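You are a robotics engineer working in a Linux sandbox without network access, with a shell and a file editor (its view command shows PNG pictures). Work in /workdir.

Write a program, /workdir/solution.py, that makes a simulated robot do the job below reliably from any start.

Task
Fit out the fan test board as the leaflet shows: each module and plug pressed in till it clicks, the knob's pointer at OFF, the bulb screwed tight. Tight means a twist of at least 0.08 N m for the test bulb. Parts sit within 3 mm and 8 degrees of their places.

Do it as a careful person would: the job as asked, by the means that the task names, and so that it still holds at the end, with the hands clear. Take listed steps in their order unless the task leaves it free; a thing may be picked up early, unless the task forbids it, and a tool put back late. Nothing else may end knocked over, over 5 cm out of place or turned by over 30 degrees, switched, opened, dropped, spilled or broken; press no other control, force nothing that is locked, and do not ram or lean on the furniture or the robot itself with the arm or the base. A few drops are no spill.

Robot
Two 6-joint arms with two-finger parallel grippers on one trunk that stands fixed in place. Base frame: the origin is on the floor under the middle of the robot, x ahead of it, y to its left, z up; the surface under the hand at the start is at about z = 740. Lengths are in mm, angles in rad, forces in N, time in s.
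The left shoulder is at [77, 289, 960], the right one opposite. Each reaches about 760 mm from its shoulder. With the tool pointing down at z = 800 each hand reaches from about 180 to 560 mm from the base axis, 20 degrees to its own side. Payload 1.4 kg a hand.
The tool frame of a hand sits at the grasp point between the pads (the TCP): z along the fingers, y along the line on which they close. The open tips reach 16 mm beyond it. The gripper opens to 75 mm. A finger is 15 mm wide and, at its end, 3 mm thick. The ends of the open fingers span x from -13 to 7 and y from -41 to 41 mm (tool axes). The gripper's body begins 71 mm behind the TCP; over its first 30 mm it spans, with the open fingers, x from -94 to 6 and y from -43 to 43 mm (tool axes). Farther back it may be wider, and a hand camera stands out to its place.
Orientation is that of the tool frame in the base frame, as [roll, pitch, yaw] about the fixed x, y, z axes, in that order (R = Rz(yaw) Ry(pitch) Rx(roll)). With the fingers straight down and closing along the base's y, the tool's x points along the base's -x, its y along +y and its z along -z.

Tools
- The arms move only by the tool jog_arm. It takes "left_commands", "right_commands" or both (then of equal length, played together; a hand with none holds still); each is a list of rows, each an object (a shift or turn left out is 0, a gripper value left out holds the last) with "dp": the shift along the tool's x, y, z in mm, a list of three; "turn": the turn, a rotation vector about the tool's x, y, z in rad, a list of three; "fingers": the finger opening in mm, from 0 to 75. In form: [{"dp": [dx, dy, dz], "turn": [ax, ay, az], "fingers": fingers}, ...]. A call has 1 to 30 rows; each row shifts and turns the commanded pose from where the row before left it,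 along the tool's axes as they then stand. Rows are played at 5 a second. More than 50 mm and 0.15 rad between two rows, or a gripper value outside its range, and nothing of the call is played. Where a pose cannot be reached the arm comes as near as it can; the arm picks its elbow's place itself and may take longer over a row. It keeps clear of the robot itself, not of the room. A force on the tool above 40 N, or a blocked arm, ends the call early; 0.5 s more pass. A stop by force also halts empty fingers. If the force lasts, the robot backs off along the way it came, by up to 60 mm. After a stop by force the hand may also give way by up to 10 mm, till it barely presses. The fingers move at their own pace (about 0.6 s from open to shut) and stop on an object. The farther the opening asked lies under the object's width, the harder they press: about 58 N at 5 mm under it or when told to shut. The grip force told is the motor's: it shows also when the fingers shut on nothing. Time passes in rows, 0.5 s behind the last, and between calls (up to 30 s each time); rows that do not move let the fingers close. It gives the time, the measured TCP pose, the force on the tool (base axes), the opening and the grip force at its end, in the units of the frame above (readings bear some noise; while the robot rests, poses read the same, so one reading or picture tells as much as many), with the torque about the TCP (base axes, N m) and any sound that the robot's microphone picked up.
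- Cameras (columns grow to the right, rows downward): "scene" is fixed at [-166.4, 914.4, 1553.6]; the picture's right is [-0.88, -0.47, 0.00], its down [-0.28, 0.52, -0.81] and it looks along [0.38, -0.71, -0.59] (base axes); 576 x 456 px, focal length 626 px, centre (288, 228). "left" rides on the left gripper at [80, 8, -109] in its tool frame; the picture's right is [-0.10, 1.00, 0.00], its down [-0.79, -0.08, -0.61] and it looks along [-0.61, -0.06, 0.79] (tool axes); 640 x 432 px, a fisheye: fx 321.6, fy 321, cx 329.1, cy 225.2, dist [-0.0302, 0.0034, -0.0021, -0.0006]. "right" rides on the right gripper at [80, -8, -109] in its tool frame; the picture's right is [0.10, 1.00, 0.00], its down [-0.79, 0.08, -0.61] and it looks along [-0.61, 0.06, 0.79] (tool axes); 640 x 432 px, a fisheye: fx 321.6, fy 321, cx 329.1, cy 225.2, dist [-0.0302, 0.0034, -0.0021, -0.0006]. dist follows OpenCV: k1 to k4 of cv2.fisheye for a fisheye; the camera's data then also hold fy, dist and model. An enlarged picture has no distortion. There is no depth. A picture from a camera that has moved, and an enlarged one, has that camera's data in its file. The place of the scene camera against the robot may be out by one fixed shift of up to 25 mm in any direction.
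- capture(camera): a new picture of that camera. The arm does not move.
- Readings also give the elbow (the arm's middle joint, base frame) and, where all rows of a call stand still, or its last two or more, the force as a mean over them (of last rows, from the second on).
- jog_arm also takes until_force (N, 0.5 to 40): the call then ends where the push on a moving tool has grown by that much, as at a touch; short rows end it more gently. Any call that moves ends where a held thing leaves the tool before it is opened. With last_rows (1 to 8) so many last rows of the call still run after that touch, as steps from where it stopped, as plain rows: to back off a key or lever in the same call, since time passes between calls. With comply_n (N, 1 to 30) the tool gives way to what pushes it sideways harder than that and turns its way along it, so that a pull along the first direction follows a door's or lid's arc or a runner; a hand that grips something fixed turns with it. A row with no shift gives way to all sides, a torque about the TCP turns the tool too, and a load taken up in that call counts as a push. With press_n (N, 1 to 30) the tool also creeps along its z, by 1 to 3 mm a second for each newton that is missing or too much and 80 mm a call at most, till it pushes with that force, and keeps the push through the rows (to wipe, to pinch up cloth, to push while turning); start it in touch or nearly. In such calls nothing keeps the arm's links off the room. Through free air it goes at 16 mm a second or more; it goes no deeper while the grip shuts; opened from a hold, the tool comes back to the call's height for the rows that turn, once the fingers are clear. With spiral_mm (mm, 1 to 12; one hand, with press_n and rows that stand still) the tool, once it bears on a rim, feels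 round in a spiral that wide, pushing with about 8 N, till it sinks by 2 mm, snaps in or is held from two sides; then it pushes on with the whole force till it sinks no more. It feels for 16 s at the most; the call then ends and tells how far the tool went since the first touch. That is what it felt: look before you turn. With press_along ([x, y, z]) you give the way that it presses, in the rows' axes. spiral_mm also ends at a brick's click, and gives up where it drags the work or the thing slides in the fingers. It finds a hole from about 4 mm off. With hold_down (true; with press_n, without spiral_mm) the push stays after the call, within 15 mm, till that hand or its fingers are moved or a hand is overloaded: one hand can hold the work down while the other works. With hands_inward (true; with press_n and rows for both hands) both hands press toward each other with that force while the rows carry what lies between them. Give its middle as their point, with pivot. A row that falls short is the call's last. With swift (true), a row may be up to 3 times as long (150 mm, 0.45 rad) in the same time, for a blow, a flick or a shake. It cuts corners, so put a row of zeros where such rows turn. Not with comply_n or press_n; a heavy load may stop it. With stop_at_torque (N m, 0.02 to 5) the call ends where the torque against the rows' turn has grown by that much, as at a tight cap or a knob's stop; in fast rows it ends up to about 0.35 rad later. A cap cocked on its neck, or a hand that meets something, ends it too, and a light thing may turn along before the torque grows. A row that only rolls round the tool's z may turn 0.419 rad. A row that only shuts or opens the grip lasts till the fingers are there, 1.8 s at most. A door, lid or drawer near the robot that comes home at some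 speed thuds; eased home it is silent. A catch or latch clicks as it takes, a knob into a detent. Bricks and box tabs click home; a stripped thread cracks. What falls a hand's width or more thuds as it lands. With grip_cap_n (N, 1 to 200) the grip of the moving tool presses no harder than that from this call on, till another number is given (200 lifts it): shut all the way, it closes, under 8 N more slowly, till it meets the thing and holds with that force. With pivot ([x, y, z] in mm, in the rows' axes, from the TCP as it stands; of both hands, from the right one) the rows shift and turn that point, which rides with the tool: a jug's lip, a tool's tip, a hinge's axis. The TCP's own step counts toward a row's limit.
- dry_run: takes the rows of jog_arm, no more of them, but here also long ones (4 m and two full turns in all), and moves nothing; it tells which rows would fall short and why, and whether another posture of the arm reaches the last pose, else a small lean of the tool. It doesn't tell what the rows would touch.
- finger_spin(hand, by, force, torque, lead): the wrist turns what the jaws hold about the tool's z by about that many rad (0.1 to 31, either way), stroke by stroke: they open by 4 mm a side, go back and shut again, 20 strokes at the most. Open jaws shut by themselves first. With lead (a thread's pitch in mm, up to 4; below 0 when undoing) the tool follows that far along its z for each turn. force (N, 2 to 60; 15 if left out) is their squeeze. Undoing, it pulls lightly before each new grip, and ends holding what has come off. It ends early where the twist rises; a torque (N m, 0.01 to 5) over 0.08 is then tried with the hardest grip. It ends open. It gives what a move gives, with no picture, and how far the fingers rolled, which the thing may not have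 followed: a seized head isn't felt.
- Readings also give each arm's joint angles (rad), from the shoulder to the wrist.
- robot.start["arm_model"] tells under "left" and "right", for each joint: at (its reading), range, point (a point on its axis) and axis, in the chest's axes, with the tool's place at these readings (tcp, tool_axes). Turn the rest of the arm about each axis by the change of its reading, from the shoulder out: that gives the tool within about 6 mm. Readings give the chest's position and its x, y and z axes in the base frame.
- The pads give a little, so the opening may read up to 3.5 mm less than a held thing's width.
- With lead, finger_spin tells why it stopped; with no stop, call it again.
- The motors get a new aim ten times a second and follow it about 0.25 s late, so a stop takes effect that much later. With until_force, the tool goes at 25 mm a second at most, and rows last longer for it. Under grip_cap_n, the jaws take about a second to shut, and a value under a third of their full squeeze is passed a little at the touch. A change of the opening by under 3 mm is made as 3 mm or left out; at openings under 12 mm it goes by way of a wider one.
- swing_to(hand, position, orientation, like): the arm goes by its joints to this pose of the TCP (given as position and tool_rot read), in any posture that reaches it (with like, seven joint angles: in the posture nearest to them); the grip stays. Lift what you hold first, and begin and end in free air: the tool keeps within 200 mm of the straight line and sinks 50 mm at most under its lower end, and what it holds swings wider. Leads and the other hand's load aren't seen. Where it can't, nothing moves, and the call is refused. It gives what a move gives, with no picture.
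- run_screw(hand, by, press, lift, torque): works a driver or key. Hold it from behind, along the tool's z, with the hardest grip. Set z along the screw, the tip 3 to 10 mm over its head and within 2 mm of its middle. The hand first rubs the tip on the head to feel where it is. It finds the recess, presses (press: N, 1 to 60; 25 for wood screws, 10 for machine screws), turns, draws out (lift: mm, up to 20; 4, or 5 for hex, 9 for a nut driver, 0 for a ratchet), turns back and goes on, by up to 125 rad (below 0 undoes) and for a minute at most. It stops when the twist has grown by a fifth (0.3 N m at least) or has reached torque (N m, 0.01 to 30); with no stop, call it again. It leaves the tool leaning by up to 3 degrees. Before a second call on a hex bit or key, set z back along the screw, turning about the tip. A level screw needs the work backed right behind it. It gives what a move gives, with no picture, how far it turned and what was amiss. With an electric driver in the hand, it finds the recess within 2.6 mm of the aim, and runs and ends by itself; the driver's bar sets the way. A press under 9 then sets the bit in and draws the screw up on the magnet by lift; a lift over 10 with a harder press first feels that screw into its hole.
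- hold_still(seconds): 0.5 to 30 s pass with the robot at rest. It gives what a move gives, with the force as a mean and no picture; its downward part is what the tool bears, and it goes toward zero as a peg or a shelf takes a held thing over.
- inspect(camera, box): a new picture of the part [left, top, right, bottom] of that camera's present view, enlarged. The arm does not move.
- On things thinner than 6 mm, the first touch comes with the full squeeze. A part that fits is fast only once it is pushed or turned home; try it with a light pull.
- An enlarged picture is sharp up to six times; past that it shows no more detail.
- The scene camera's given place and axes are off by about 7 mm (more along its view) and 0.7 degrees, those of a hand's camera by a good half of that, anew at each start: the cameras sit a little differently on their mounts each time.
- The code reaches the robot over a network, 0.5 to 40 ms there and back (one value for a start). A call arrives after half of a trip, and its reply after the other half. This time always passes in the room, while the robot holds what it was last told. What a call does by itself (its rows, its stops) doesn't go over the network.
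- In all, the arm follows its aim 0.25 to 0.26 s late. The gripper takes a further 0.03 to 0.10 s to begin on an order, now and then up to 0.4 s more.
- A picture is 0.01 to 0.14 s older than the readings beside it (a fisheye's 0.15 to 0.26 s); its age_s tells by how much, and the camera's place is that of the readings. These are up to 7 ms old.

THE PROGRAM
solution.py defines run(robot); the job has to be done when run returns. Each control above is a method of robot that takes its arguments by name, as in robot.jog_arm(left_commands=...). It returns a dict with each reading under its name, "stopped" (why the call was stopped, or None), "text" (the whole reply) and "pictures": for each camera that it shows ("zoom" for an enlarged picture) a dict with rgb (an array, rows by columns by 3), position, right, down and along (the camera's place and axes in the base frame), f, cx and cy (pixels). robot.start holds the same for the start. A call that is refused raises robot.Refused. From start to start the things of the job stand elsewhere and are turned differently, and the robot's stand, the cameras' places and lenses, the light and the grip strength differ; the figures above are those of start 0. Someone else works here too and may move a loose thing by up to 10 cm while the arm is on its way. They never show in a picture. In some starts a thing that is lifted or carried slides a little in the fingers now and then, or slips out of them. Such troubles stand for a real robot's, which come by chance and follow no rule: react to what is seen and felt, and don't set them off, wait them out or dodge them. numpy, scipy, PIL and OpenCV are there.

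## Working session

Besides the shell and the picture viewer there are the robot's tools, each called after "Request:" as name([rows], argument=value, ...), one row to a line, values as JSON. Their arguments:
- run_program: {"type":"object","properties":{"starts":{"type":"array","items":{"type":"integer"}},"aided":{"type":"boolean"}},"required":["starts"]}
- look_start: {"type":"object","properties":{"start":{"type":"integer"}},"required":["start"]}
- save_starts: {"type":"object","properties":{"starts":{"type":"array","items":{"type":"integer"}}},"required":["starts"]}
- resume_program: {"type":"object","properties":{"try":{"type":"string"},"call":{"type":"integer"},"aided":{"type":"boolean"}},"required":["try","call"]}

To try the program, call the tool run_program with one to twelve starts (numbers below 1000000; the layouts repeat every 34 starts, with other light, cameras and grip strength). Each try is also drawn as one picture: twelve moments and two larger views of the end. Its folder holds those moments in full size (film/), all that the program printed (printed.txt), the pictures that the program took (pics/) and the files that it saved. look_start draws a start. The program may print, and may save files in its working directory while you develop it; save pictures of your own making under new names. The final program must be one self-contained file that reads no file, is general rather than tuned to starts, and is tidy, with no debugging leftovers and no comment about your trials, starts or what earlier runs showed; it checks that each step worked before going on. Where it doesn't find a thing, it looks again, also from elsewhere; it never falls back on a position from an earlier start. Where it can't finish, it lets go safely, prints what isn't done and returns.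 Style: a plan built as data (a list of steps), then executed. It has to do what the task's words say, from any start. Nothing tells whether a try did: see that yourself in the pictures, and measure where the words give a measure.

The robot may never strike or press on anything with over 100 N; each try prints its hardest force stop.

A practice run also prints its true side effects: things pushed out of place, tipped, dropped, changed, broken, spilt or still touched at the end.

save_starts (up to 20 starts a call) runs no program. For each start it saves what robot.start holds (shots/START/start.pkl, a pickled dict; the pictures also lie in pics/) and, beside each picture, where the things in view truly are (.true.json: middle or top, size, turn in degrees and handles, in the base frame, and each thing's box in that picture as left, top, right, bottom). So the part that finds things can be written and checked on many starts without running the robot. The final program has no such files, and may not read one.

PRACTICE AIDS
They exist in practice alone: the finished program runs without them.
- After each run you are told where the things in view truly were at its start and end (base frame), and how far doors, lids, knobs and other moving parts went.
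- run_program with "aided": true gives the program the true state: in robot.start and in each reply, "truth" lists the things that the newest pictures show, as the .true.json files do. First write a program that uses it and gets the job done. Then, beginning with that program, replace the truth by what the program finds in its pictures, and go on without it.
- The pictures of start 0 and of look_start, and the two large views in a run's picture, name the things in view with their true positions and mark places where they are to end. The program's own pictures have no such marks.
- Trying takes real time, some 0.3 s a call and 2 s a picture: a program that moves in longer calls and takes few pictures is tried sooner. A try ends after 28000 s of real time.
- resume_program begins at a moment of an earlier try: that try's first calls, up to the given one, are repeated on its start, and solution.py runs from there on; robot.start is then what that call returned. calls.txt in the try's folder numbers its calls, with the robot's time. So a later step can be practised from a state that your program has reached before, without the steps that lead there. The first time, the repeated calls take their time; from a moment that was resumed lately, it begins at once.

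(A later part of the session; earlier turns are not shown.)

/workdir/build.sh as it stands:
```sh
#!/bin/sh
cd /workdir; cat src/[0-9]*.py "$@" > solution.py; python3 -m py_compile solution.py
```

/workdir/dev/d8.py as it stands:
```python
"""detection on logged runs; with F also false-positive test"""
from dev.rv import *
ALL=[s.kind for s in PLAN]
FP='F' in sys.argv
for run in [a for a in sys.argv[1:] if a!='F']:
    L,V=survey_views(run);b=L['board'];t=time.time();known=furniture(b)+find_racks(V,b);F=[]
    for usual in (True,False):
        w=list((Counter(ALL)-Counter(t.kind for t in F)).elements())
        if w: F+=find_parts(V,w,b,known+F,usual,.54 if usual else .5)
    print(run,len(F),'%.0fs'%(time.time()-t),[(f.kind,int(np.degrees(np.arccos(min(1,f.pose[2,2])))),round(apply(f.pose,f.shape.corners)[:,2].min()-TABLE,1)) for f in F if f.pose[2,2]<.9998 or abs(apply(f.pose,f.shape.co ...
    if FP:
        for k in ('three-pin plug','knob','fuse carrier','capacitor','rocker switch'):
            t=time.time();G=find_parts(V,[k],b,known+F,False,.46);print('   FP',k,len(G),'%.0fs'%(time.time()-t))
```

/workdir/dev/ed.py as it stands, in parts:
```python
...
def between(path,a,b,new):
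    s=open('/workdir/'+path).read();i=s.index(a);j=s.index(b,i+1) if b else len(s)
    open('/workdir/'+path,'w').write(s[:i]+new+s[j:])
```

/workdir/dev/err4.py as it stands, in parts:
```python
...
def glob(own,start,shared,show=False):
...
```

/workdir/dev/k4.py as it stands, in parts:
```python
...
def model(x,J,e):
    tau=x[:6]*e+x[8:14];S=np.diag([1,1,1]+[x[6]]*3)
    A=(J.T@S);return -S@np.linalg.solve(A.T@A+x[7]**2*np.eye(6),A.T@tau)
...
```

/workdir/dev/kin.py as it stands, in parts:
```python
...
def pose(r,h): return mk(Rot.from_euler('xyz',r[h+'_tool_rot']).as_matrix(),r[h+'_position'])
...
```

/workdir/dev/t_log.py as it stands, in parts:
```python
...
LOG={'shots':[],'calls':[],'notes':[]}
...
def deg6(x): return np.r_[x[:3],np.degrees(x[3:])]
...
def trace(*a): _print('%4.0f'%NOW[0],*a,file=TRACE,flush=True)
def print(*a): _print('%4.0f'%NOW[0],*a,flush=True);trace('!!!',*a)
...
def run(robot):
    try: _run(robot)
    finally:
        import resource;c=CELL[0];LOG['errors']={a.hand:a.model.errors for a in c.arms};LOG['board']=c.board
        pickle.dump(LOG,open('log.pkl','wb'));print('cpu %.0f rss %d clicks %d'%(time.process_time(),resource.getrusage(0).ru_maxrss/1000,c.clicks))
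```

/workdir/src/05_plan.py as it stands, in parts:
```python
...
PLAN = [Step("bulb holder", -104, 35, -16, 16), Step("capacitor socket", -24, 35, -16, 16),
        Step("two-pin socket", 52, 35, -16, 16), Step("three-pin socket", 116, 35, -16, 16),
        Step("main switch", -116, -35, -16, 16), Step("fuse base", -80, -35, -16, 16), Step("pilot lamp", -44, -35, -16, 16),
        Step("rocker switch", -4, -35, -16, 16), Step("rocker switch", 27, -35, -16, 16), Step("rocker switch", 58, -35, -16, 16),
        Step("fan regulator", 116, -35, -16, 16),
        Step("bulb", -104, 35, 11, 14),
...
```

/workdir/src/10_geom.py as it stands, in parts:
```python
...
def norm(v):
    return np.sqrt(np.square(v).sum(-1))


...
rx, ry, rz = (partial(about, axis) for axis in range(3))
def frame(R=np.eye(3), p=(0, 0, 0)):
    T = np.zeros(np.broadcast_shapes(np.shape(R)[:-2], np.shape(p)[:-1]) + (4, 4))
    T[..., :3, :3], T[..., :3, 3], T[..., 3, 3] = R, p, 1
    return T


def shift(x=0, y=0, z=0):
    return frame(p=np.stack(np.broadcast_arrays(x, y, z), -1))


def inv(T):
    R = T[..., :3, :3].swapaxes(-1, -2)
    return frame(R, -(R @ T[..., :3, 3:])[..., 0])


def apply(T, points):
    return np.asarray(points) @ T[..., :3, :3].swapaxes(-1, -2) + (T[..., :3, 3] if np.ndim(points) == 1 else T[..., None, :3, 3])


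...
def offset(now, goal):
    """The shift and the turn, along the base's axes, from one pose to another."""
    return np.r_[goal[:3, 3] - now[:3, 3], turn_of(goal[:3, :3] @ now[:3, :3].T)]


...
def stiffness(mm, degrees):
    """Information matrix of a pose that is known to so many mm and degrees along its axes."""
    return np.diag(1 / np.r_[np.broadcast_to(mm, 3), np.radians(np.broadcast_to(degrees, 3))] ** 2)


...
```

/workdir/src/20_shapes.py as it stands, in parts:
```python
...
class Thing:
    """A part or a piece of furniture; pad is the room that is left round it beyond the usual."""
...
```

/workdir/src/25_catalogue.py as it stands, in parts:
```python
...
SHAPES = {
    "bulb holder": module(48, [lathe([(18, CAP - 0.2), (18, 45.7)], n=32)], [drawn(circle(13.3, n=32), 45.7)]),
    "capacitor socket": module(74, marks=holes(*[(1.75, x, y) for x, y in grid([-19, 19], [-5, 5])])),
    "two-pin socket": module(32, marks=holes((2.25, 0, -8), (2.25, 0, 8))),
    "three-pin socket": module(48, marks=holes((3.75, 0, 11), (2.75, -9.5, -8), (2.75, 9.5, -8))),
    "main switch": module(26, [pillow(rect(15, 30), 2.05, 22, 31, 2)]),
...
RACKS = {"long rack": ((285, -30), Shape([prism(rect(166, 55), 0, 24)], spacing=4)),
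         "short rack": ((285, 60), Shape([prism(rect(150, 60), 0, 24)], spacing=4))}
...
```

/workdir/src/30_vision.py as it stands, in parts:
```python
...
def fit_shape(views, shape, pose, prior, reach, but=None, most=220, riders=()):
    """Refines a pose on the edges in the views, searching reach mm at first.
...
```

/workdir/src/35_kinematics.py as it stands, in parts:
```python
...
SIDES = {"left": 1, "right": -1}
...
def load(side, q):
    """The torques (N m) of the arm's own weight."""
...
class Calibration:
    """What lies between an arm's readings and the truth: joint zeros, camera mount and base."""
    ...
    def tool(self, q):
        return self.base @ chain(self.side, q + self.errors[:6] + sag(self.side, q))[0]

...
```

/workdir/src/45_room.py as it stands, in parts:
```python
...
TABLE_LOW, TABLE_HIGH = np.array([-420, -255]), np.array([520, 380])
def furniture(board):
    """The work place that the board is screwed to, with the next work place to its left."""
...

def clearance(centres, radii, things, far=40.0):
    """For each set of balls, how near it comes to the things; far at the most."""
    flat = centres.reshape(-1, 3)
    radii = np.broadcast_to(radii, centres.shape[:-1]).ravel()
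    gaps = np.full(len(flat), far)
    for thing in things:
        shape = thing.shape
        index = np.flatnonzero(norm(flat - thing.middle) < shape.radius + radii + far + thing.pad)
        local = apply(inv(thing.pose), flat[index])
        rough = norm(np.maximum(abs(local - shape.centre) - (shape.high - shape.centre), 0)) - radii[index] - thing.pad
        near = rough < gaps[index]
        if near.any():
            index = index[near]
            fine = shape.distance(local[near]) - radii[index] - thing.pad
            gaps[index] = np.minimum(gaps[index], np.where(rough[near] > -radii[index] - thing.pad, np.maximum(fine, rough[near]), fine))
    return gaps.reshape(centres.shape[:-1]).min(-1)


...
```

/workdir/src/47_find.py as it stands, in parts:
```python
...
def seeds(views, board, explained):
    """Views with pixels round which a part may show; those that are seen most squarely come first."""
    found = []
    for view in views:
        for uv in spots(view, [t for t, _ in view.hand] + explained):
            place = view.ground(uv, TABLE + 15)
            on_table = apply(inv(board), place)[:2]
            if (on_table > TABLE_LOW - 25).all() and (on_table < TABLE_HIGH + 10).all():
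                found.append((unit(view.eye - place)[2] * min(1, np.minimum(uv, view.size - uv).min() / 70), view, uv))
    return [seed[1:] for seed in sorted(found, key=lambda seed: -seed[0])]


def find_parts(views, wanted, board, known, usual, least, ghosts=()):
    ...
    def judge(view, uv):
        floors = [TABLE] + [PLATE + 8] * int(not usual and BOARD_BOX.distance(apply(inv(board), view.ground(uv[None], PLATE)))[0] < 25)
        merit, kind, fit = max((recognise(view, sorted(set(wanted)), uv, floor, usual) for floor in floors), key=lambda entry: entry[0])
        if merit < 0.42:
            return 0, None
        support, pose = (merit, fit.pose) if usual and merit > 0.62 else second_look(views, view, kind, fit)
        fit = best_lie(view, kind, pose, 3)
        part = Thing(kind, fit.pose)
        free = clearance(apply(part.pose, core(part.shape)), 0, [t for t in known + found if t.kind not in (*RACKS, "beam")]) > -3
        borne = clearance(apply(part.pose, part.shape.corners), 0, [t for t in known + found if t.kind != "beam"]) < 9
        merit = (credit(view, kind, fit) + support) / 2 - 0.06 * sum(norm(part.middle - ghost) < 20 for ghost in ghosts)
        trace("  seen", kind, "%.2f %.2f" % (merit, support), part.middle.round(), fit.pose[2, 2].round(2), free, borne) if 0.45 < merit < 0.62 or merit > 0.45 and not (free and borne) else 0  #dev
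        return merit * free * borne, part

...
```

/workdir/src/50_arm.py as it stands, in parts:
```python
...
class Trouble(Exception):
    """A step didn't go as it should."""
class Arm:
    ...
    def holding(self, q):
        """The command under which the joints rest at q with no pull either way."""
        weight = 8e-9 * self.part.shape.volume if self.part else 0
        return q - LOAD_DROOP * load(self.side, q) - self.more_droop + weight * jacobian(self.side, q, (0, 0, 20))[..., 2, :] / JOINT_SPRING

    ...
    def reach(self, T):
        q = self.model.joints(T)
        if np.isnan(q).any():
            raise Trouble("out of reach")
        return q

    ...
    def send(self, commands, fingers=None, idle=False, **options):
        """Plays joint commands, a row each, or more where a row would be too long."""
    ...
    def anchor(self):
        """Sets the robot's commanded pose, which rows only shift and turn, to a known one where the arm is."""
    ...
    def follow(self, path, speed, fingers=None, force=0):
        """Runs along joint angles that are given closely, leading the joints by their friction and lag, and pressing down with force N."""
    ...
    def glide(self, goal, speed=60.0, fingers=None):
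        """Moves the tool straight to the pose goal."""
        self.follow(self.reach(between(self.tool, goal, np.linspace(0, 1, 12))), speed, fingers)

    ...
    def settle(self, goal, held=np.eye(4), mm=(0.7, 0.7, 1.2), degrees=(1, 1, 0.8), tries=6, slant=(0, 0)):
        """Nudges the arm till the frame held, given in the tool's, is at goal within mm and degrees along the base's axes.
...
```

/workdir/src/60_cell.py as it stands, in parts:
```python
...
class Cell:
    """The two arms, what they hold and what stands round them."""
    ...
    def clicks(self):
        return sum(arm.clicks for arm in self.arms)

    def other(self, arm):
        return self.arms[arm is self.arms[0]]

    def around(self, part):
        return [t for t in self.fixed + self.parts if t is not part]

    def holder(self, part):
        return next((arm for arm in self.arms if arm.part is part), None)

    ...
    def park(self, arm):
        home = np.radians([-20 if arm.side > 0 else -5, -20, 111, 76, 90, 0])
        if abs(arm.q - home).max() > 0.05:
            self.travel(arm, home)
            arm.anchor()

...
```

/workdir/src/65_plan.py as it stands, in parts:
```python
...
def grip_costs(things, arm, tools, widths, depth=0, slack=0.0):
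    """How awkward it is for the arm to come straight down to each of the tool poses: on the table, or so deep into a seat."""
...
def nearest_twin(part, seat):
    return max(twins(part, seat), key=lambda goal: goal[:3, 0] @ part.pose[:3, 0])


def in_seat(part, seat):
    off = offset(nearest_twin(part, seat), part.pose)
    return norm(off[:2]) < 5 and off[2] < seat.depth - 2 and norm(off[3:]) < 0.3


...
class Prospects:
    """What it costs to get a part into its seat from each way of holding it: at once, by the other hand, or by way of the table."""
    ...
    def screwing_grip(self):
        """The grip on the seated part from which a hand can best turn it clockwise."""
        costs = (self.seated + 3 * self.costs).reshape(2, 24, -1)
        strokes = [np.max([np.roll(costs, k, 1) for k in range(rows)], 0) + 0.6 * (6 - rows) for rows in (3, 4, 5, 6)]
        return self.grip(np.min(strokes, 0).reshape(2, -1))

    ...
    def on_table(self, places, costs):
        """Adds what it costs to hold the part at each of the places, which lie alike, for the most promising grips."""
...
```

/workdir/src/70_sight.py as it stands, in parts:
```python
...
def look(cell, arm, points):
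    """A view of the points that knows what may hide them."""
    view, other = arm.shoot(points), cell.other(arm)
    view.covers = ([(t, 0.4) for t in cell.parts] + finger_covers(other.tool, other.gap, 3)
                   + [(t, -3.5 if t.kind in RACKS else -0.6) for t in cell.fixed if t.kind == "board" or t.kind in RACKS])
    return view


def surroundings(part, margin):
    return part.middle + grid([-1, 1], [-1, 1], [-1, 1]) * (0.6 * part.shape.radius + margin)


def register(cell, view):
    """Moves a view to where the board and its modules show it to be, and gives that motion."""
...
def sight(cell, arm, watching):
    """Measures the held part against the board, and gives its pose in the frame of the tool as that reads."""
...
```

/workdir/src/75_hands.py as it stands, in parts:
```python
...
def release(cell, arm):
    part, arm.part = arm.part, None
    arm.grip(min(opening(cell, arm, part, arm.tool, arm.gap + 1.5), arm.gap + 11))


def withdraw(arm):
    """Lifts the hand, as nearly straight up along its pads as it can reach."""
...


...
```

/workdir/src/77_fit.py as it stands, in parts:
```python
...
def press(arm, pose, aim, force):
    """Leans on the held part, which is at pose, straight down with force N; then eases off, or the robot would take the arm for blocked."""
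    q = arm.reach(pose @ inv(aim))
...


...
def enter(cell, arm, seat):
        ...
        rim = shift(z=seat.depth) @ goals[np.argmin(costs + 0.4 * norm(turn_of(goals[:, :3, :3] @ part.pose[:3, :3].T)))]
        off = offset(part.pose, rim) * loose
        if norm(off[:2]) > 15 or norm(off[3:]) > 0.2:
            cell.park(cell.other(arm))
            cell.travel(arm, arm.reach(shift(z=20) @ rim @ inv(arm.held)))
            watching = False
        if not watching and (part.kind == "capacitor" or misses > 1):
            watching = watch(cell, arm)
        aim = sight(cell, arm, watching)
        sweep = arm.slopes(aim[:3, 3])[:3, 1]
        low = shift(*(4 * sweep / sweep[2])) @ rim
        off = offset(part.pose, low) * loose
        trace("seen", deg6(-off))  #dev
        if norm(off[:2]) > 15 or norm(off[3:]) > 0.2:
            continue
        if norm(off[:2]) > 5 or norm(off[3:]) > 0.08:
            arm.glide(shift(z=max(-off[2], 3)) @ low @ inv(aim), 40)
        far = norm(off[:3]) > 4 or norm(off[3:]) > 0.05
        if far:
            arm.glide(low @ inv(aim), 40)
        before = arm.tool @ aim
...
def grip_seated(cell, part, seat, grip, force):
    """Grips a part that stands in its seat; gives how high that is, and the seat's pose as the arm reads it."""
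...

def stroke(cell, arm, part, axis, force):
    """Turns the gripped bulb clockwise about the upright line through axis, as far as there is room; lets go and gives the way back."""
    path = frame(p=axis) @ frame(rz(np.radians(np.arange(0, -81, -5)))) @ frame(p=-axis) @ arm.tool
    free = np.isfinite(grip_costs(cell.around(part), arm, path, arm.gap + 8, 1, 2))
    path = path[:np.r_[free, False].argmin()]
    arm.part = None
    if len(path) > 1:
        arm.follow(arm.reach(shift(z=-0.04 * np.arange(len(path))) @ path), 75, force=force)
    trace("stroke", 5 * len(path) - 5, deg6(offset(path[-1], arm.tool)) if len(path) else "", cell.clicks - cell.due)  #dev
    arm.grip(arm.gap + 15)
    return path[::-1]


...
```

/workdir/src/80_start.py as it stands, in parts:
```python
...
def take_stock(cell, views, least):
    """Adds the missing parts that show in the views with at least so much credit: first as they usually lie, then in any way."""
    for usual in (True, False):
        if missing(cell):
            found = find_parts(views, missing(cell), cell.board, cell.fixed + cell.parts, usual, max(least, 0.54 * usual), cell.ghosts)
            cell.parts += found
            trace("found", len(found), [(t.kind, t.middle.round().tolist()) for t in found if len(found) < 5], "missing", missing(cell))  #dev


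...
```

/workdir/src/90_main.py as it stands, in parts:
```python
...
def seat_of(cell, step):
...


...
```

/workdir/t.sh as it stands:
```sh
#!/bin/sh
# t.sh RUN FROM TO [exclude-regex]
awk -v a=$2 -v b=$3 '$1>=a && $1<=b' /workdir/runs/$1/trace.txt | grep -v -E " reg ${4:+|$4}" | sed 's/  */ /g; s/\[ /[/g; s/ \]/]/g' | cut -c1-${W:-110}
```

```bash
cd /workdir && python3 - <<'E'
from dev.ed import *
sub('src/80_start.py','usual, max(least, 0.54 * usual), cell.ghosts)','usual, least, cell.ghosts)')
sub('src/47_find.py','''        borne = clearance(apply(part.pose, part.shape.corners), 0, [t for t in known + found if t.kind != "beam"]) < 9
''','''        borne = on_table(board, part.middle, -12) and clearance(apply(part.pose, part.shape.corners), 0, known + found) < 9
''')
sub('src/47_find.py','''            on_table = apply(inv(board), place)[:2]
            if (on_table > TABLE_LOW - 25).all() and (on_table < TABLE_HIGH + 10).all():
''','''            if on_table(board, place, 10):
''')
sub('src/45_room.py','''def clearance(''','''def on_table(board, point, margin):
    place = apply(inv(board), point)[:2]
    return (place > TABLE_LOW - margin).all() and (place < TABLE_HIGH + margin).all()


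def clearance(''')
sub('dev/d8.py','.54 if usual else .5)','.5)')
sub('dev/d8.py',"    print(run,len(F)","    print(np.min([apply(inv(b),f.middle)[:2] for f in F],0),np.max([apply(inv(b),f.middle)[:2] for f in F],0));print(run,len(F)")
E
python3 -m dev.d8 028_start{0,2,5,9,12,14} | grep -v seen | cut -c1-150
python3 - <<'E'
from dev.lib import *
for f in sorted(glob.glob('tmp/found*.pkl')):
    b,R,F,*_=pickle.load(open(f,'rb'));P=np.array([apply(inv(b)@p,SHAPES[n].centre)[:2] for n,p in F]);print(f[9:-4],b[:2,3].round(),P.min(0).round(),P.max(0).round())
E
```

```text
[-315.48 -218.97] [461.98  99.73]
028_start0 18 5s [('three-pin socket', 1, np.float64(-0.6)), ('capacitor socket', 7, np.float64(-3.2)), ('fuse carrier', 89, np.float64(-1.6)), ('pilo
[-267.22 -192.17] [446.97 163.76]
028_start2 18 18s [('capacitor', 89, np.float64(1.0)), ('rocker switch', 1, np.float64(-1.6)), ('rocker switch', 1, np.float64(-1.2)), ('fuse carrier'
[-284.96 -236.63] [429.65 159.07]
028_start5 18 5s [('capacitor', 89, np.float64(-0.4)), ('three-pin socket', 1, np.float64(-1.4)), ('pilot lamp', 1, np.float64(-1.5)), ('fuse carrier'
[-310.12 -206.03] [447.02 255.81]
028_start9 18 5s [('fuse carrier', 90, np.float64(-1.2)), ('rocker switch', 13, np.float64(-4.5)), ('capacitor', 89, np.float64(1.2)), ('capacitor', 8
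[-272.92 -235.57] [407.87 145.54]
028_start12 18 5s [('fuse carrier', 89, np.float64(-0.5)), ('capacitor socket', 2, np.float64(-1.9)), ('three-pin socket', 1, np.float64(-3.9)), ('bul
[-305.63 -220.95] [447.36 202.05]
028_start14 18 6s [('capacitor socket', 1, np.float64(-1.4)), ('neon tester', 3, np.float64(-6.7)), ('capacitor', 89, np.float64(0.4)), ('fuse carrier
0 [478.  24.] [-315. -219.] [462. 100.]
1 [518. -27.] [-298. -208.] [457. 183.]
10 [524.  85.] [-262. -215.] [448.  79.]
12 [522. -20.] [-273. -234.] [408. 146.]
14 [580.  95.] [-305. -221.] [447. 202.]
15 [578.  29.] [-300. -214.] [442. 165.]
18 [474.   7.] [-281. -214.] [437. 171.]
2 [423.  18.] [-267. -192.] [447. 164.]
3 [531. -87.] [-286. -212.] [424. 245.]
5 [460.  78.] [-285. -237.] [430. 159.]
6 [480. -17.] [-244. -210.] [428. 273.]
7 [577.  34.] [-300. -246.] [453. 104.]
8 [476.  30.] [-297. -223.] [467. 102.]
9 [476.  83.] [-310. -206.] [447. 256.]
```

```bash
cd /workdir && sed -i 's/borne = on_table(board, part.middle, -12)/borne = on_table(board, part.middle, -3)/' src/47_find.py && head -3 runs/028_start9/calls.txt | cut -c1-200; awk '{print}' runs/028_start9/calls.txt | grep -n -E " 107[4-9]\.| 108[0-3]\." | cut -c1-160; tail -40 runs/028_start9/printed.txt | cut -c1-250 | tail -5; python3 - <<'E'
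import pickle
L=pickle.load(open('/workdir/runs/028_start9/log.pkl','rb'))
print(L['calls'][500]['reply'].keys())
E
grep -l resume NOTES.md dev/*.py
```

```text
1 0.8 s swing_to
2 1.5 s swing_to
3 4.3 s jog_arm
602:602 1074.7 s jog_arm
603:603 1076.8 s jog_arm
604:604 1079.4 s jog_arm
605:605 1079.5 s inspect
606:606 1081.6 s jog_arm
607:607 1083.5 s jog_arm
1256 bulb: the left arm was stopped: stopped in row 10 (left hand): the held thing left the tool; the commanded pose is now the measured one
1317 bulb: the left arm was stopped: stopped in row 13 (left hand): the held thing left the tool; the commanded pose is now the measured one
1425 bulb: the bulb hasn't clicked home, and stands 0.8 mm high
1425 Stopped: the bulb couldn't be fitted. Not done: bulb, fuse carrier, knob, capacitor, capacitor, neon tester, three-pin plug.
1429 cpu 74 rss 1125 clicks 10
dict_keys(['stopped', 'time_s', 'left_position', 'left_tool_rot', 'left_wrist_force', 'left_mean force', 'left_torque', 'left_grip_width', 'left_finger_force', 'left_joint angles', 'left_elbow', 'right_position', 'right_tool_rot', 'right_wrist_force', 'right_mean force', 'right_torque', 'right_grip_width', 'right_finger_force', 'right_joint angles', 'right_elbow', "left joints allow a turn about the tool's z of", 'chest position', 'chest axes'])
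```

```bash
cd /workdir && python3 - <<'E'
from dev.ed import *
sub('src/77_fit.py','''        aim = sight(cell, arm, watching)
        sweep''','''        aim = sight(cell, arm, watching)
        if in_seat(part, seat):
            arm.held = aim
            return
        sweep''')
between('src/77_fit.py','def stroke(',None,'''def stroke(cell, arm, part, axis, force, bite=80):
    """Turns the gripped bulb clockwise about the upright line through axis, so many degrees at a go, till the room ends or the bulb holds back.

    Lets go; gives the way back, and whether the bulb held back.
    """
    path = frame(p=axis) @ frame(rz(np.radians(np.arange(0, -81, -5)))) @ frame(p=-axis) @ arm.tool
    free = np.isfinite(grip_costs(cell.around(part), arm, path, arm.gap + 8, 1, 2))
    path, done, held_back = (shift(z=-0.04 * np.arange(len(path))) @ path)[:np.r_[free, False].argmin()], 0, False
    arm.part = None
    while done < len(path) - 1 and not held_back:
        arm.follow(arm.reach(path[done:done + bite // 5 + 1]), 75, force=force)
        done = min(done + bite // 5, len(path) - 1)
        off = offset(path[done], arm.tool)
        held_back = off[5] > math.radians(0.6) or norm(off[:2]) > 3.5
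        trace("stroke", 5 * done, deg6(off), cell.clicks - cell.due)  #dev
    arm.grip(arm.gap + 15)
    return path[done::-1], held_back


def screw_tight(cell, part, seat):
    """Turns the bulb that is in its holder till it goes no deeper and the lightly gripping fingers slip round it."""
    arm, heights, turned, slips = cell.holder(part), [], [0], 0
    if arm:
        cell.park(cell.other(arm))
        press(arm, shift(z=-4) @ part.pose, arm.held, 7)
        arm.send([arm.holding(arm.q)] * 2)
        stroke(cell, arm, part, seat.pose[:3, 3], 5)
        withdraw(arm)
    grip = Prospects(cell, part, seat).screwing_grip()
    arm, grip = grip.arm, grip._replace(tool=grip.tool @ shift(x=3.5))
    for _ in range(40):
        height, place = grip_seated(cell, part, seat, grip, 8)
        heights.append(height)
        stalled = [turned[-1] - angle for before, angle in zip(heights, turned) if before - height < 0.15 + 0.002 * (turned[-1] - angle)]
        if height < 2 and max(stalled) > (130 if slips < 3 else 35):
            release(cell, arm)
            return withdraw(arm)
        lean = (place - part.pose)[:3, 3] * [1, 1, 0]
        if norm(lean) > 0.8:
            arm.settle(frame(p=lean) @ arm.tool, mm=(0.5, 0.5, 3), degrees=(2.5, 2.5, 4), tries=4)
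        back, held_back = stroke(cell, arm, part, place[:3, 3], 5 if height > 5 else 1, 80 if height > 2.4 else 20)
        slips = (slips + 1) * held_back
        turned.append(turned[-1] + 5 * len(back) - 5)
        if len(back) > 1:
            arm.follow(arm.reach(back), 140)
    raise Trouble("the bulb doesn't come tight")


''')
E
cat > dev/t_resume.py <<'E'


def restore(robot,run,t,clicks):
    """the cell of a logged run at time t"""
    L=pickle.load(open(f'/workdir/runs/{run}/log.pkl','rb'));k=run.split('start')[1]
    if 'left' not in robot.start.get('pictures',{}) or 'right' not in robot.start['pictures']:
        robot.start['pictures']={h:robot.capture(camera=h)['pictures'][h] for h in SIDES}
    c=Cell(robot);c.board=L['board'];m=[s for s in L['shots'] if s['time']<=t+.2][-1]
    c.fixed=furniture(c.board)+[Thing(n,p,RACKS[n][1]) for n,p in L['racks']];c.parts=[Thing(n,p) for n,p in m['parts']]
    for a in c.arms:
        a.model=Calibration(a.side,L['errors'][a.hand]);a.white=[s for s in L['shots'] if s['hand']==a.hand][-1]['white']
        last=[x for x in L['calls'] if x['hand']==a.hand and x['reply']['time_s']<=t+.2][-1];a.q=last['q']
        if m['part'] is not None and m['hand']==a.hand and a.gap<m['gap']+2:
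            a.part=c.parts[m['part']];a.held=inv(a.model.tool(m['q']))@a.part.pose;a.pinched=a.gap
        a.anchor()
    for s in PLAN:
        p=next((p for p in c.parts if p.kind==s.kind and p not in c.fitted and in_seat(p,seat_of(c,s))),None)
        if p is None or len(c.fitted)>=clicks[1]: break
        c.fitted.append(p)
    c.arms[0].clicks=clicks[0];c.at_hand=list(c.parts)
    LOG['errors']=L['errors'];LOG['board']=c.board;LOG['racks']=L['racks']
    return c
E
cat > dev/t_y1.py <<'E'


def _run(robot):
    c=restore(robot,'028_start9',1076.8,(10,11));step=PLAN[11];seat=seat_of(c,step);part=next(p for p in c.parts if p.kind=='bulb');holder=c.fitted[0]
    c.due=11
    P=Prospects(c,part,seat);grip=P.grip(P.seated+P.costs);arm=grip.arm
    def hm(tag):
        view=look(c,arm,surroundings(holder,35));sv=c.fitted;c.fitted=sv[1:];register(c,view);c.fitted=sv
        g=seat_of(c,PLAN[0]).pose;g=nearest_twin(holder,seat_of(c,PLAN[0]))
        f=fit_shape([view],holder.shape,g,stiffness((1,1,2),(2,2,1)),2.5,but=holder)
        trace('HOLDER',tag,'%.2f %.2f'%(f.score,f.shown),deg6(offset(g,f.pose)).round(2),c.clicks)
    hm('start')
    grip_seated(c,part,seat,grip,200);goal,aim=nearest_twin(part,seat),arm.held;hm('gripped')
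    for dx,dy in ((6,0),(0,6),(-6,0),(0,-6)):
        if c.clicks<11:
            with suppress(Trouble): press(arm,shift(dx,dy)@goal,aim,24)
            trace('wiggle',dx,dy,deg6(offset(goal,arm.tool@aim)),c.clicks);hm('wiggled')
    arm.send([arm.holding(arm.reach(goal@inv(aim)))]*2)
    for up in (4,10,18):
        if c.clicks<11:
            arm.glide(shift(z=up)@goal@inv(aim),20);trace('lift',up,deg6(offset(goal,arm.tool@aim)),c.clicks);hm('lifted')
            arm.glide(goal@inv(aim),20)
            for f in (13,20,27):
                if c.clicks<11:
                    with suppress(Trouble): press(arm,goal,aim,f)
                    trace('F',f,deg6(offset(goal,arm.tool@aim)),c.clicks)
            arm.send([arm.holding(arm.reach(goal@inv(aim)))]*2);hm('pressed')
    release(c,arm);withdraw(arm);hm('end')
E
./build.sh dev/t_log.py dev/t_resume.py dev/t_y1.py
```

```text
(no output)
```

Request:
resume_program(try="028_start9", call=603)

```text
start 9: the program ran to its end; ended at 1130 s after 48 calls; force stops 0; side effects: none; picture: runs/029_start9/film.png
truly, at the start (base frame, mm): bulb holder middle [568.0, 291.0, 763.0], turned -77.0 degrees; capacitor socket middle [578.0, 198.0, 753.0], turned -74.0 degrees; two-pin socket middle [319.0, 51.0, 753.0], turned -114.0 degrees; three-pin socket middle [478.0, 389.0, 753.0], turned 9.0 degrees; main switch middle [327.0, 227.0, 755.0], turned -73.0 degrees; fuse base middle [273.0, 368.0, 753.0], turned 35.0 degrees; pilot lamp middle [271.0, -318.0, 756.0], turned -163.0 degrees; rocker switch middle [275.0, 153.0, 755.0], turned -63.0 degrees; rocker switch middle [569.0, 15.0, 755.0], turned 18.0 degrees; rocker switch middle [352.0, -95.0, 755.0], turned 98.0 degrees; fan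 regulator middle [370.0, 289.0, 759.0], turned -175.0 degrees; test bulb middle [620.0, -205.0, 776.0], turned -43.0 degrees; fuse carrier middle [372.0, -322.0, 749.0], turned -115.0 degrees; regulator knob middle [536.0, -368.0, 749.0], turned -20.0 degrees; test capacitor middle [489.0, -266.0, 752.0], turned 156.0 degrees; test capacitor middle [389.0, -266.0, 752.0], turned -162.0 degrees
truly, at the end (base frame, mm): bulb holder middle [511.0, 182.0, 787.0], turned -90.0 degrees; capacitor socket middle [511.0, 102.0, 778.0], turned -90.0 degrees; two-pin socket middle [511.0, 26.0, 778.0], turned -90.0 degrees; three-pin socket middle [511.0, -38.0, 778.0], turned -90.0 degrees; main switch middle [441.0, 194.0, 779.0], turned -90.0 degrees; fuse base middle [441.0, 158.0, 778.0], turned 90.0 degrees; pilot lamp middle [441.0, 122.0, 780.0], turned 90.0 degrees; rocker switch middle [441.0, 82.0, 779.0], turned -90.0 degrees; rocker switch middle [441.0, 20.0, 779.0], turned -90.0 degrees; rocker switch middle [441.0, 51.0, 780.0], turned 90.0 degrees; fan regulator middle [441.0, -38.0, 783.0], turned -90.0 degrees; test bulb middle [511.0, 182.0, 828.0], turned -46.0 degrees; fuse carrier middle [372.0, -322.0, 749.0], turned -115.0 degrees; regulator knob middle [536.0, -368.0, 749.0], turned -20.0 degrees; test capacitor middle [489.0, -266.0, 752.0], turned 156.0 degrees; test capacitor middle [389.0, -266.0, 752.0], turned -162.0 degrees
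1130 cpu 4 rss 924 clicks 10
```

```bash
cd /workdir; W=130 ./t.sh 029_start9 0 2000; python3 - <<'E'
import pickle
L=pickle.load(open('/workdir/runs/029_start9/log.pkl','rb'))
print([(c['reply']['time_s'],c['reply'].get('heard')) for c in L['calls'] if c['reply'].get('heard')])
L=pickle.load(open('/workdir/runs/028_start9/log.pkl','rb'))
print([(c['reply']['time_s'],c['reply'].get('heard')) for c in L['calls'] if c['reply'].get('heard')])
E
```

```text
1078 HOLDER start 0.72 0.50 [0.2 -0.5 -0.3 -0.5 0.2 -0.2] 10
1081 in seat 0.69 shown 0.84 [0. -0. 0.8 -0. -0.9 0.]
1087 at grip [0. -0.5 0.4 -0.5 0. -0.1] 59.7 44.0
1088 HOLDER gripped 0.74 0.63 [0.4 -0.3 -0.1 0.8 0. -0.] 10
1090 wiggle 6 0 [-1.1 -2.8 0.8 -0.3 1. -0.3] 10
1090 HOLDER wiggled 0.71 0.64 [0.2 -0.3 0.3 0.8 0.6 -0.1] 10
1092 wiggle 0 6 [-2. -2.4 0.1 -1.1 0.6 -0.3] 10
1092 HOLDER wiggled 0.71 0.63 [0.3 -0.5 -0.4 0.1 0. -0.1] 10
1093 wiggle -6 0 [-1. -2.3 -0.2 -1.4 -0.3 -0.1] 10
1093 HOLDER wiggled 0.72 0.59 [0.3 -0.6 -0.6 -0.1 0.1 -0.] 10
1095 wiggle 0 -6 [-1.3 -2.5 0.2 -1.2 0.4 -0.1] 10
1095 HOLDER wiggled 0.71 0.57 [0.3 -0.5 -0.5 -0.1 0.1 0.1] 10
1098 lift 4 [-0.5 -0.8 3.6 -0.2 0.2 -0.2] 10
1098 HOLDER lifted 0.63 0.63 [-0. 0.2 2.3 1. 0.8 -0.1] 10
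1101 F 13 [-1.1 -2.3 1.1 -0.2 0.1 -0.3] 10
1103 F 20 [-1.1 -2.2 0.4 -0.2 0.1 -0.3] 10
1104 F 27 [-0.9 -1.8 0.2 -0.2 0.1 -0.3] 10
1106 HOLDER pressed 0.70 0.63 [0.7 0.1 0.8 0.8 -0. -0.] 10
1108 lift 10 [-0.5 -0.6 7.2 -0. 0.2 -0.1] 10
1108 HOLDER lifted 0.48 0.65 [0.9 -0.1 1.9 1. -0.3 0.4] 10
1111 F 13 [-0.7 -1.8 1.4 -0.2 -0. -0.2] 10
1113 F 20 [-1.1 -2.2 0.3 -0.2 0.1 -0.3] 10
1114 F 27 [-0.2 -0.7 0.2 -0.2 -0. -0.1] 10
1116 HOLDER pressed 0.67 0.63 [0.4 0.1 1. 0.8 0.5 0.1] 10
1118 lift 18 [-0.2 -0.9 17.8 -0. 0.2 -0.2] 10
1118 HOLDER lifted 0.39 0.72 [1.7 -1.7 1.7 -2.1 -2.8 0.5] 10
1122 F 13 [-1.1 -2. 1. -0.2 0.1 -0.3] 10
1124 F 20 [-1.5 -2.4 0.5 -0.3 0.2 -0.3] 10
1126 F 27 [-1.5 -2.3 0.4 -0.3 0.2 -0.2] 10
1127 HOLDER pressed 0.70 0.63 [0.1 -0.1 -0.2 0.5 0.3 -0.1] 10
1130 HOLDER end 0.71 0.48 [0. -0.3 -0.3 -0.4 -0. -0.1] 10
1130 !!! cpu 4 rss 924 clicks 10
[]
[(224.7, 'snap'), (263.6, 'snap'), (294.5, 'snap'), (340.3, 'snap'), (375.3, 'snap'), (416.8, 'snap'), (498.9, 'snap'), (534.8, 'snap'), (572.3, 'snap'), (664.7, 'snap'), (704.2, 'snap'), (745.6, 'pop'), (753.0, 'snap'), (969.6, 'pop')]
```

```bash
cd /workdir && ls && wc -l src/*.py && cat build.sh
```

```text
__pycache__
build.sh
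dev
kin0.py
mont.py
pics
runs
shots
snap
snap.sh
solution.py
src
start0
t.sh
tab.py
tmp
    15 src/00_head.py
    13 src/05_plan.py
    94 src/10_geom.py
   129 src/20_shapes.py
   114 src/25_catalogue.py
   125 src/30_vision.py
   115 src/35_kinematics.py
    64 src/40_hand.py
    53 src/45_room.py
   237 src/47_find.py
   222 src/50_arm.py
    43 src/55_grasp.py
    83 src/60_cell.py
   104 src/62_fetch.py
   183 src/65_plan.py
   128 src/70_sight.py
   141 src/75_hands.py
   158 src/77_fit.py
   116 src/80_start.py
   148 src/90_main.py
  2285 total
#!/bin/sh
cd /workdir; cat src/[0-9]*.py "$@" > solution.py; python3 -m py_compile solution.py
```

```bash
cd /workdir && cat src/77_fit.py
```

```text
# ---------------------------------------------------------------- pressing in and screwing

def press(arm, pose, aim, force):
    """Leans on the held part, which is at pose, straight down with force N; then eases off, or the robot would take the arm for blocked."""
    q = arm.reach(pose @ inv(aim))
    rest, full = arm.holding(q), arm.pushing(q, force, aim[:3, 3])
    arm.send([(arm.command + full) / 2, full, full, full, rest + (full - rest) * 0.1 / max(abs(full - rest).max(), 0.1)])


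def land(arm, rim, aim):
    """Lets the held part down by the shoulder alone, which keeps it on its line, and tells whether it went in."""
    arm.nudge(np.eye(6)[1] * ((arm.tool @ aim - rim)[2, 3] + 2.5) / -arm.slopes(aim[:3, 3])[2, 1])
    for force in (7, 13):
        press(arm, shift(z=-1) @ arm.tool @ aim, aim, force)
        trace("leaned", deg6(offset(rim, arm.tool @ aim)))  #dev
        if (rim - arm.tool @ aim)[2, 3] > 2.5:
            return True
    return False


def enter(cell, arm, seat):
    """Lines the held part up over its seat and starts it in."""
    part, watching, misses = arm.part, False, 0
    loose = np.array([1, 1, 1, 1, 1, 1 if LOOKS[part.kind][1] else 0.15])
    for _ in range(20):
        goals, costs = seatings(cell, arm, seat)
        if np.isinf(costs).all():
            return
        rim = shift(z=seat.depth) @ goals[np.argmin(costs + 0.4 * norm(turn_of(goals[:, :3, :3] @ part.pose[:3, :3].T)))]
        off = offset(part.pose, rim) * loose
        if norm(off[:2]) > 15 or norm(off[3:]) > 0.2:
            cell.park(cell.other(arm))
            cell.travel(arm, arm.reach(shift(z=20) @ rim @ inv(arm.held)))
            watching = False
        if not watching and (part.kind == "capacitor" or misses > 1):
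            watching = watch(cell, arm)
        aim = sight(cell, arm, watching)
        if in_seat(part, seat):
            arm.held = aim
            return
        sweep = arm.slopes(aim[:3, 3])[:3, 1]
        low = shift(*(4 * sweep / sweep[2])) @ rim
        off = offset(part.pose, low) * loose
        trace("seen", deg6(-off))  #dev
        if norm(off[:2]) > 15 or norm(off[3:]) > 0.2:
            continue
        if norm(off[:2]) > 5 or norm(off[3:]) > 0.08:
            arm.glide(shift(z=max(-off[2], 3)) @ low @ inv(aim), 40)
        far = norm(off[:3]) > 4 or norm(off[3:]) > 0.05
        if far:
            arm.glide(low @ inv(aim), 40)
        before = arm.tool @ aim
        worst = arm.settle(low, aim, (0.35, 0.35, 2.2), (1.5, 1.5, 0.7 / loose[5]), 4, sweep[:2] / sweep[2])
        trace("settled %.1f" % worst, deg6(offset(low, arm.tool @ aim)))  #dev
        if far or norm(offset(before, arm.tool @ aim)[:2]) > 1.5 or worst > 1.7:
            continue
        if land(arm, rim, aim):
            arm.held = aim
            part.pose = arm.tool @ aim
            return
        misses += 1
        arm.send([arm.holding(arm.q)])
        sight(cell, arm, watching)  #dev
        trace("missed", deg6(offset(rim, part.pose)))  #dev
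        arm.glide(shift(z=6) @ arm.tool, 35)
        if misses == 6:
            break
    raise Trouble(f"the {part.kind} won't enter")


def grip_seated(cell, part, seat, grip, force):
    """Grips a part that stands in its seat; gives how high that is, and the seat's pose as the arm reads it."""
    arm = grip.arm
    if np.isinf(grip.cost):
        raise Trouble(f"no grip on the {part.kind} in its seat")
    if norm(offset(arm.tool, seat.pose @ grip.tool) * [1, 1, 0.5, 100, 100, 100]) > 20:
        cell.park(cell.other(arm))
        hover(cell, Thing(part.kind, shift(z=(part.pose - seat.pose)[2, 3]) @ seat.pose), grip)
    height, reading = measure_seated(cell, arm, part, seat)
    heart = apply(grip.tool, [0, 0, 10])[2] * UP
    part.pose = reading @ frame(p=apply(part.pose, heart) - apply(seat.pose, heart)) @ seat.pose
    close_on(part, grip, force)
    return height, reading @ seat.pose


def press_home(cell, part, seat):
    """Presses a part that is in its seat till it clicks, and lets go."""
    arm = cell.holder(part)
    if not arm:
        prospects = Prospects(cell, part, seat)
        grip = prospects.grip(prospects.seated + prospects.costs + np.where(prospects.widths < WIDE, 0, 5))
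        arm = grip.arm
        grip_seated(cell, part, seat, grip, 200)
    goal, aim = nearest_twin(part, seat), arm.held
    arm.glide(goal @ inv(aim), 35)
    for force in (13, 20, 25, 29, 33):
        if cell.clicks < cell.due:
            with suppress(Trouble):
                press(arm, goal, aim, force)
            trace("F", force, deg6(offset(goal, arm.tool @ aim)), cell.clicks - cell.due, arm.reply["stopped"] or "")  #dev
    arm.send([arm.holding(arm.reach(goal @ inv(aim)))] * 2)
    height = measure_seated(cell, arm, part, seat)[0]
    release(cell, arm)
    cell.park(cell.other(arm))
    withdraw(arm)
    if height > 0.45 * cell.presses + (1.8 if cell.clicks >= cell.due else -9 * (not cell.presses)):
        cell.due, cell.presses = cell.clicks + 1, cell.presses + 1
        raise Trouble(f"the {part.kind} hasn't clicked home, and stands {height:.1f} mm high")


def stroke(cell, arm, part, axis, force, bite=80):
    """Turns the gripped bulb clockwise about the upright line through axis, so many degrees at a go, till the room ends or the bulb holds back.

    Lets go; gives the way back, and whether the bulb held back.
    """
    path = frame(p=axis) @ frame(rz(np.radians(np.arange(0, -81, -5)))) @ frame(p=-axis) @ arm.tool
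    free = np.isfinite(grip_costs(cell.around(part), arm, path, arm.gap + 8, 1, 2))
    path, done, held_back = (shift(z=-0.04 * np.arange(len(path))) @ path)[:np.r_[free, False].argmin()], 0, False
    arm.part = None
    while done < len(path) - 1 and not held_back:
        arm.follow(arm.reach(path[done:done + bite // 5 + 1]), 75, force=force)
        done = min(done + bite // 5, len(path) - 1)
        off = offset(path[done], arm.tool)
        held_back = off[5] > math.radians(0.6) or norm(off[:2]) > 3.5
        trace("stroke", 5 * done, deg6(off), cell.clicks - cell.due)  #dev
    arm.grip(arm.gap + 15)
    return path[done::-1], held_back


def screw_tight(cell, part, seat):
    """Turns the bulb that is in its holder till it goes no deeper and the lightly gripping fingers slip round it."""
    arm, heights, turned, slips = cell.holder(part), [], [0], 0
    if arm:
        cell.park(cell.other(arm))
        press(arm, shift(z=-4) @ part.pose, arm.held, 7)
        arm.send([arm.holding(arm.q)] * 2)
        stroke(cell, arm, part, seat.pose[:3, 3], 5)
        withdraw(arm)
    grip = Prospects(cell, part, seat).screwing_grip()
    arm, grip = grip.arm, grip._replace(tool=grip.tool @ shift(x=3.5))
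    for _ in range(40):
        height, place = grip_seated(cell, part, seat, grip, 8)
        heights.append(height)
        stalled = [turned[-1] - angle for before, angle in zip(heights, turned) if before - height < 0.15 + 0.002 * (turned[-1] - angle)]
        if height < 2 and max(stalled) > (130 if slips < 3 else 35):
            release(cell, arm)
            return withdraw(arm)
        lean = (place - part.pose)[:3, 3] * [1, 1, 0]
        if norm(lean) > 0.8:
            arm.settle(frame(p=lean) @ arm.tool, mm=(0.5, 0.5, 3), degrees=(2.5, 2.5, 4), tries=4)
        back, held_back = stroke(cell, arm, part, place[:3, 3], 5 if height > 5 else 1, 80 if height > 2.4 else 20)
        slips = (slips + 1) * held_back
        turned.append(turned[-1] + 5 * len(back) - 5)
        if len(back) > 1:
            arm.follow(arm.reach(back), 140)
    raise Trouble("the bulb doesn't come tight")
```

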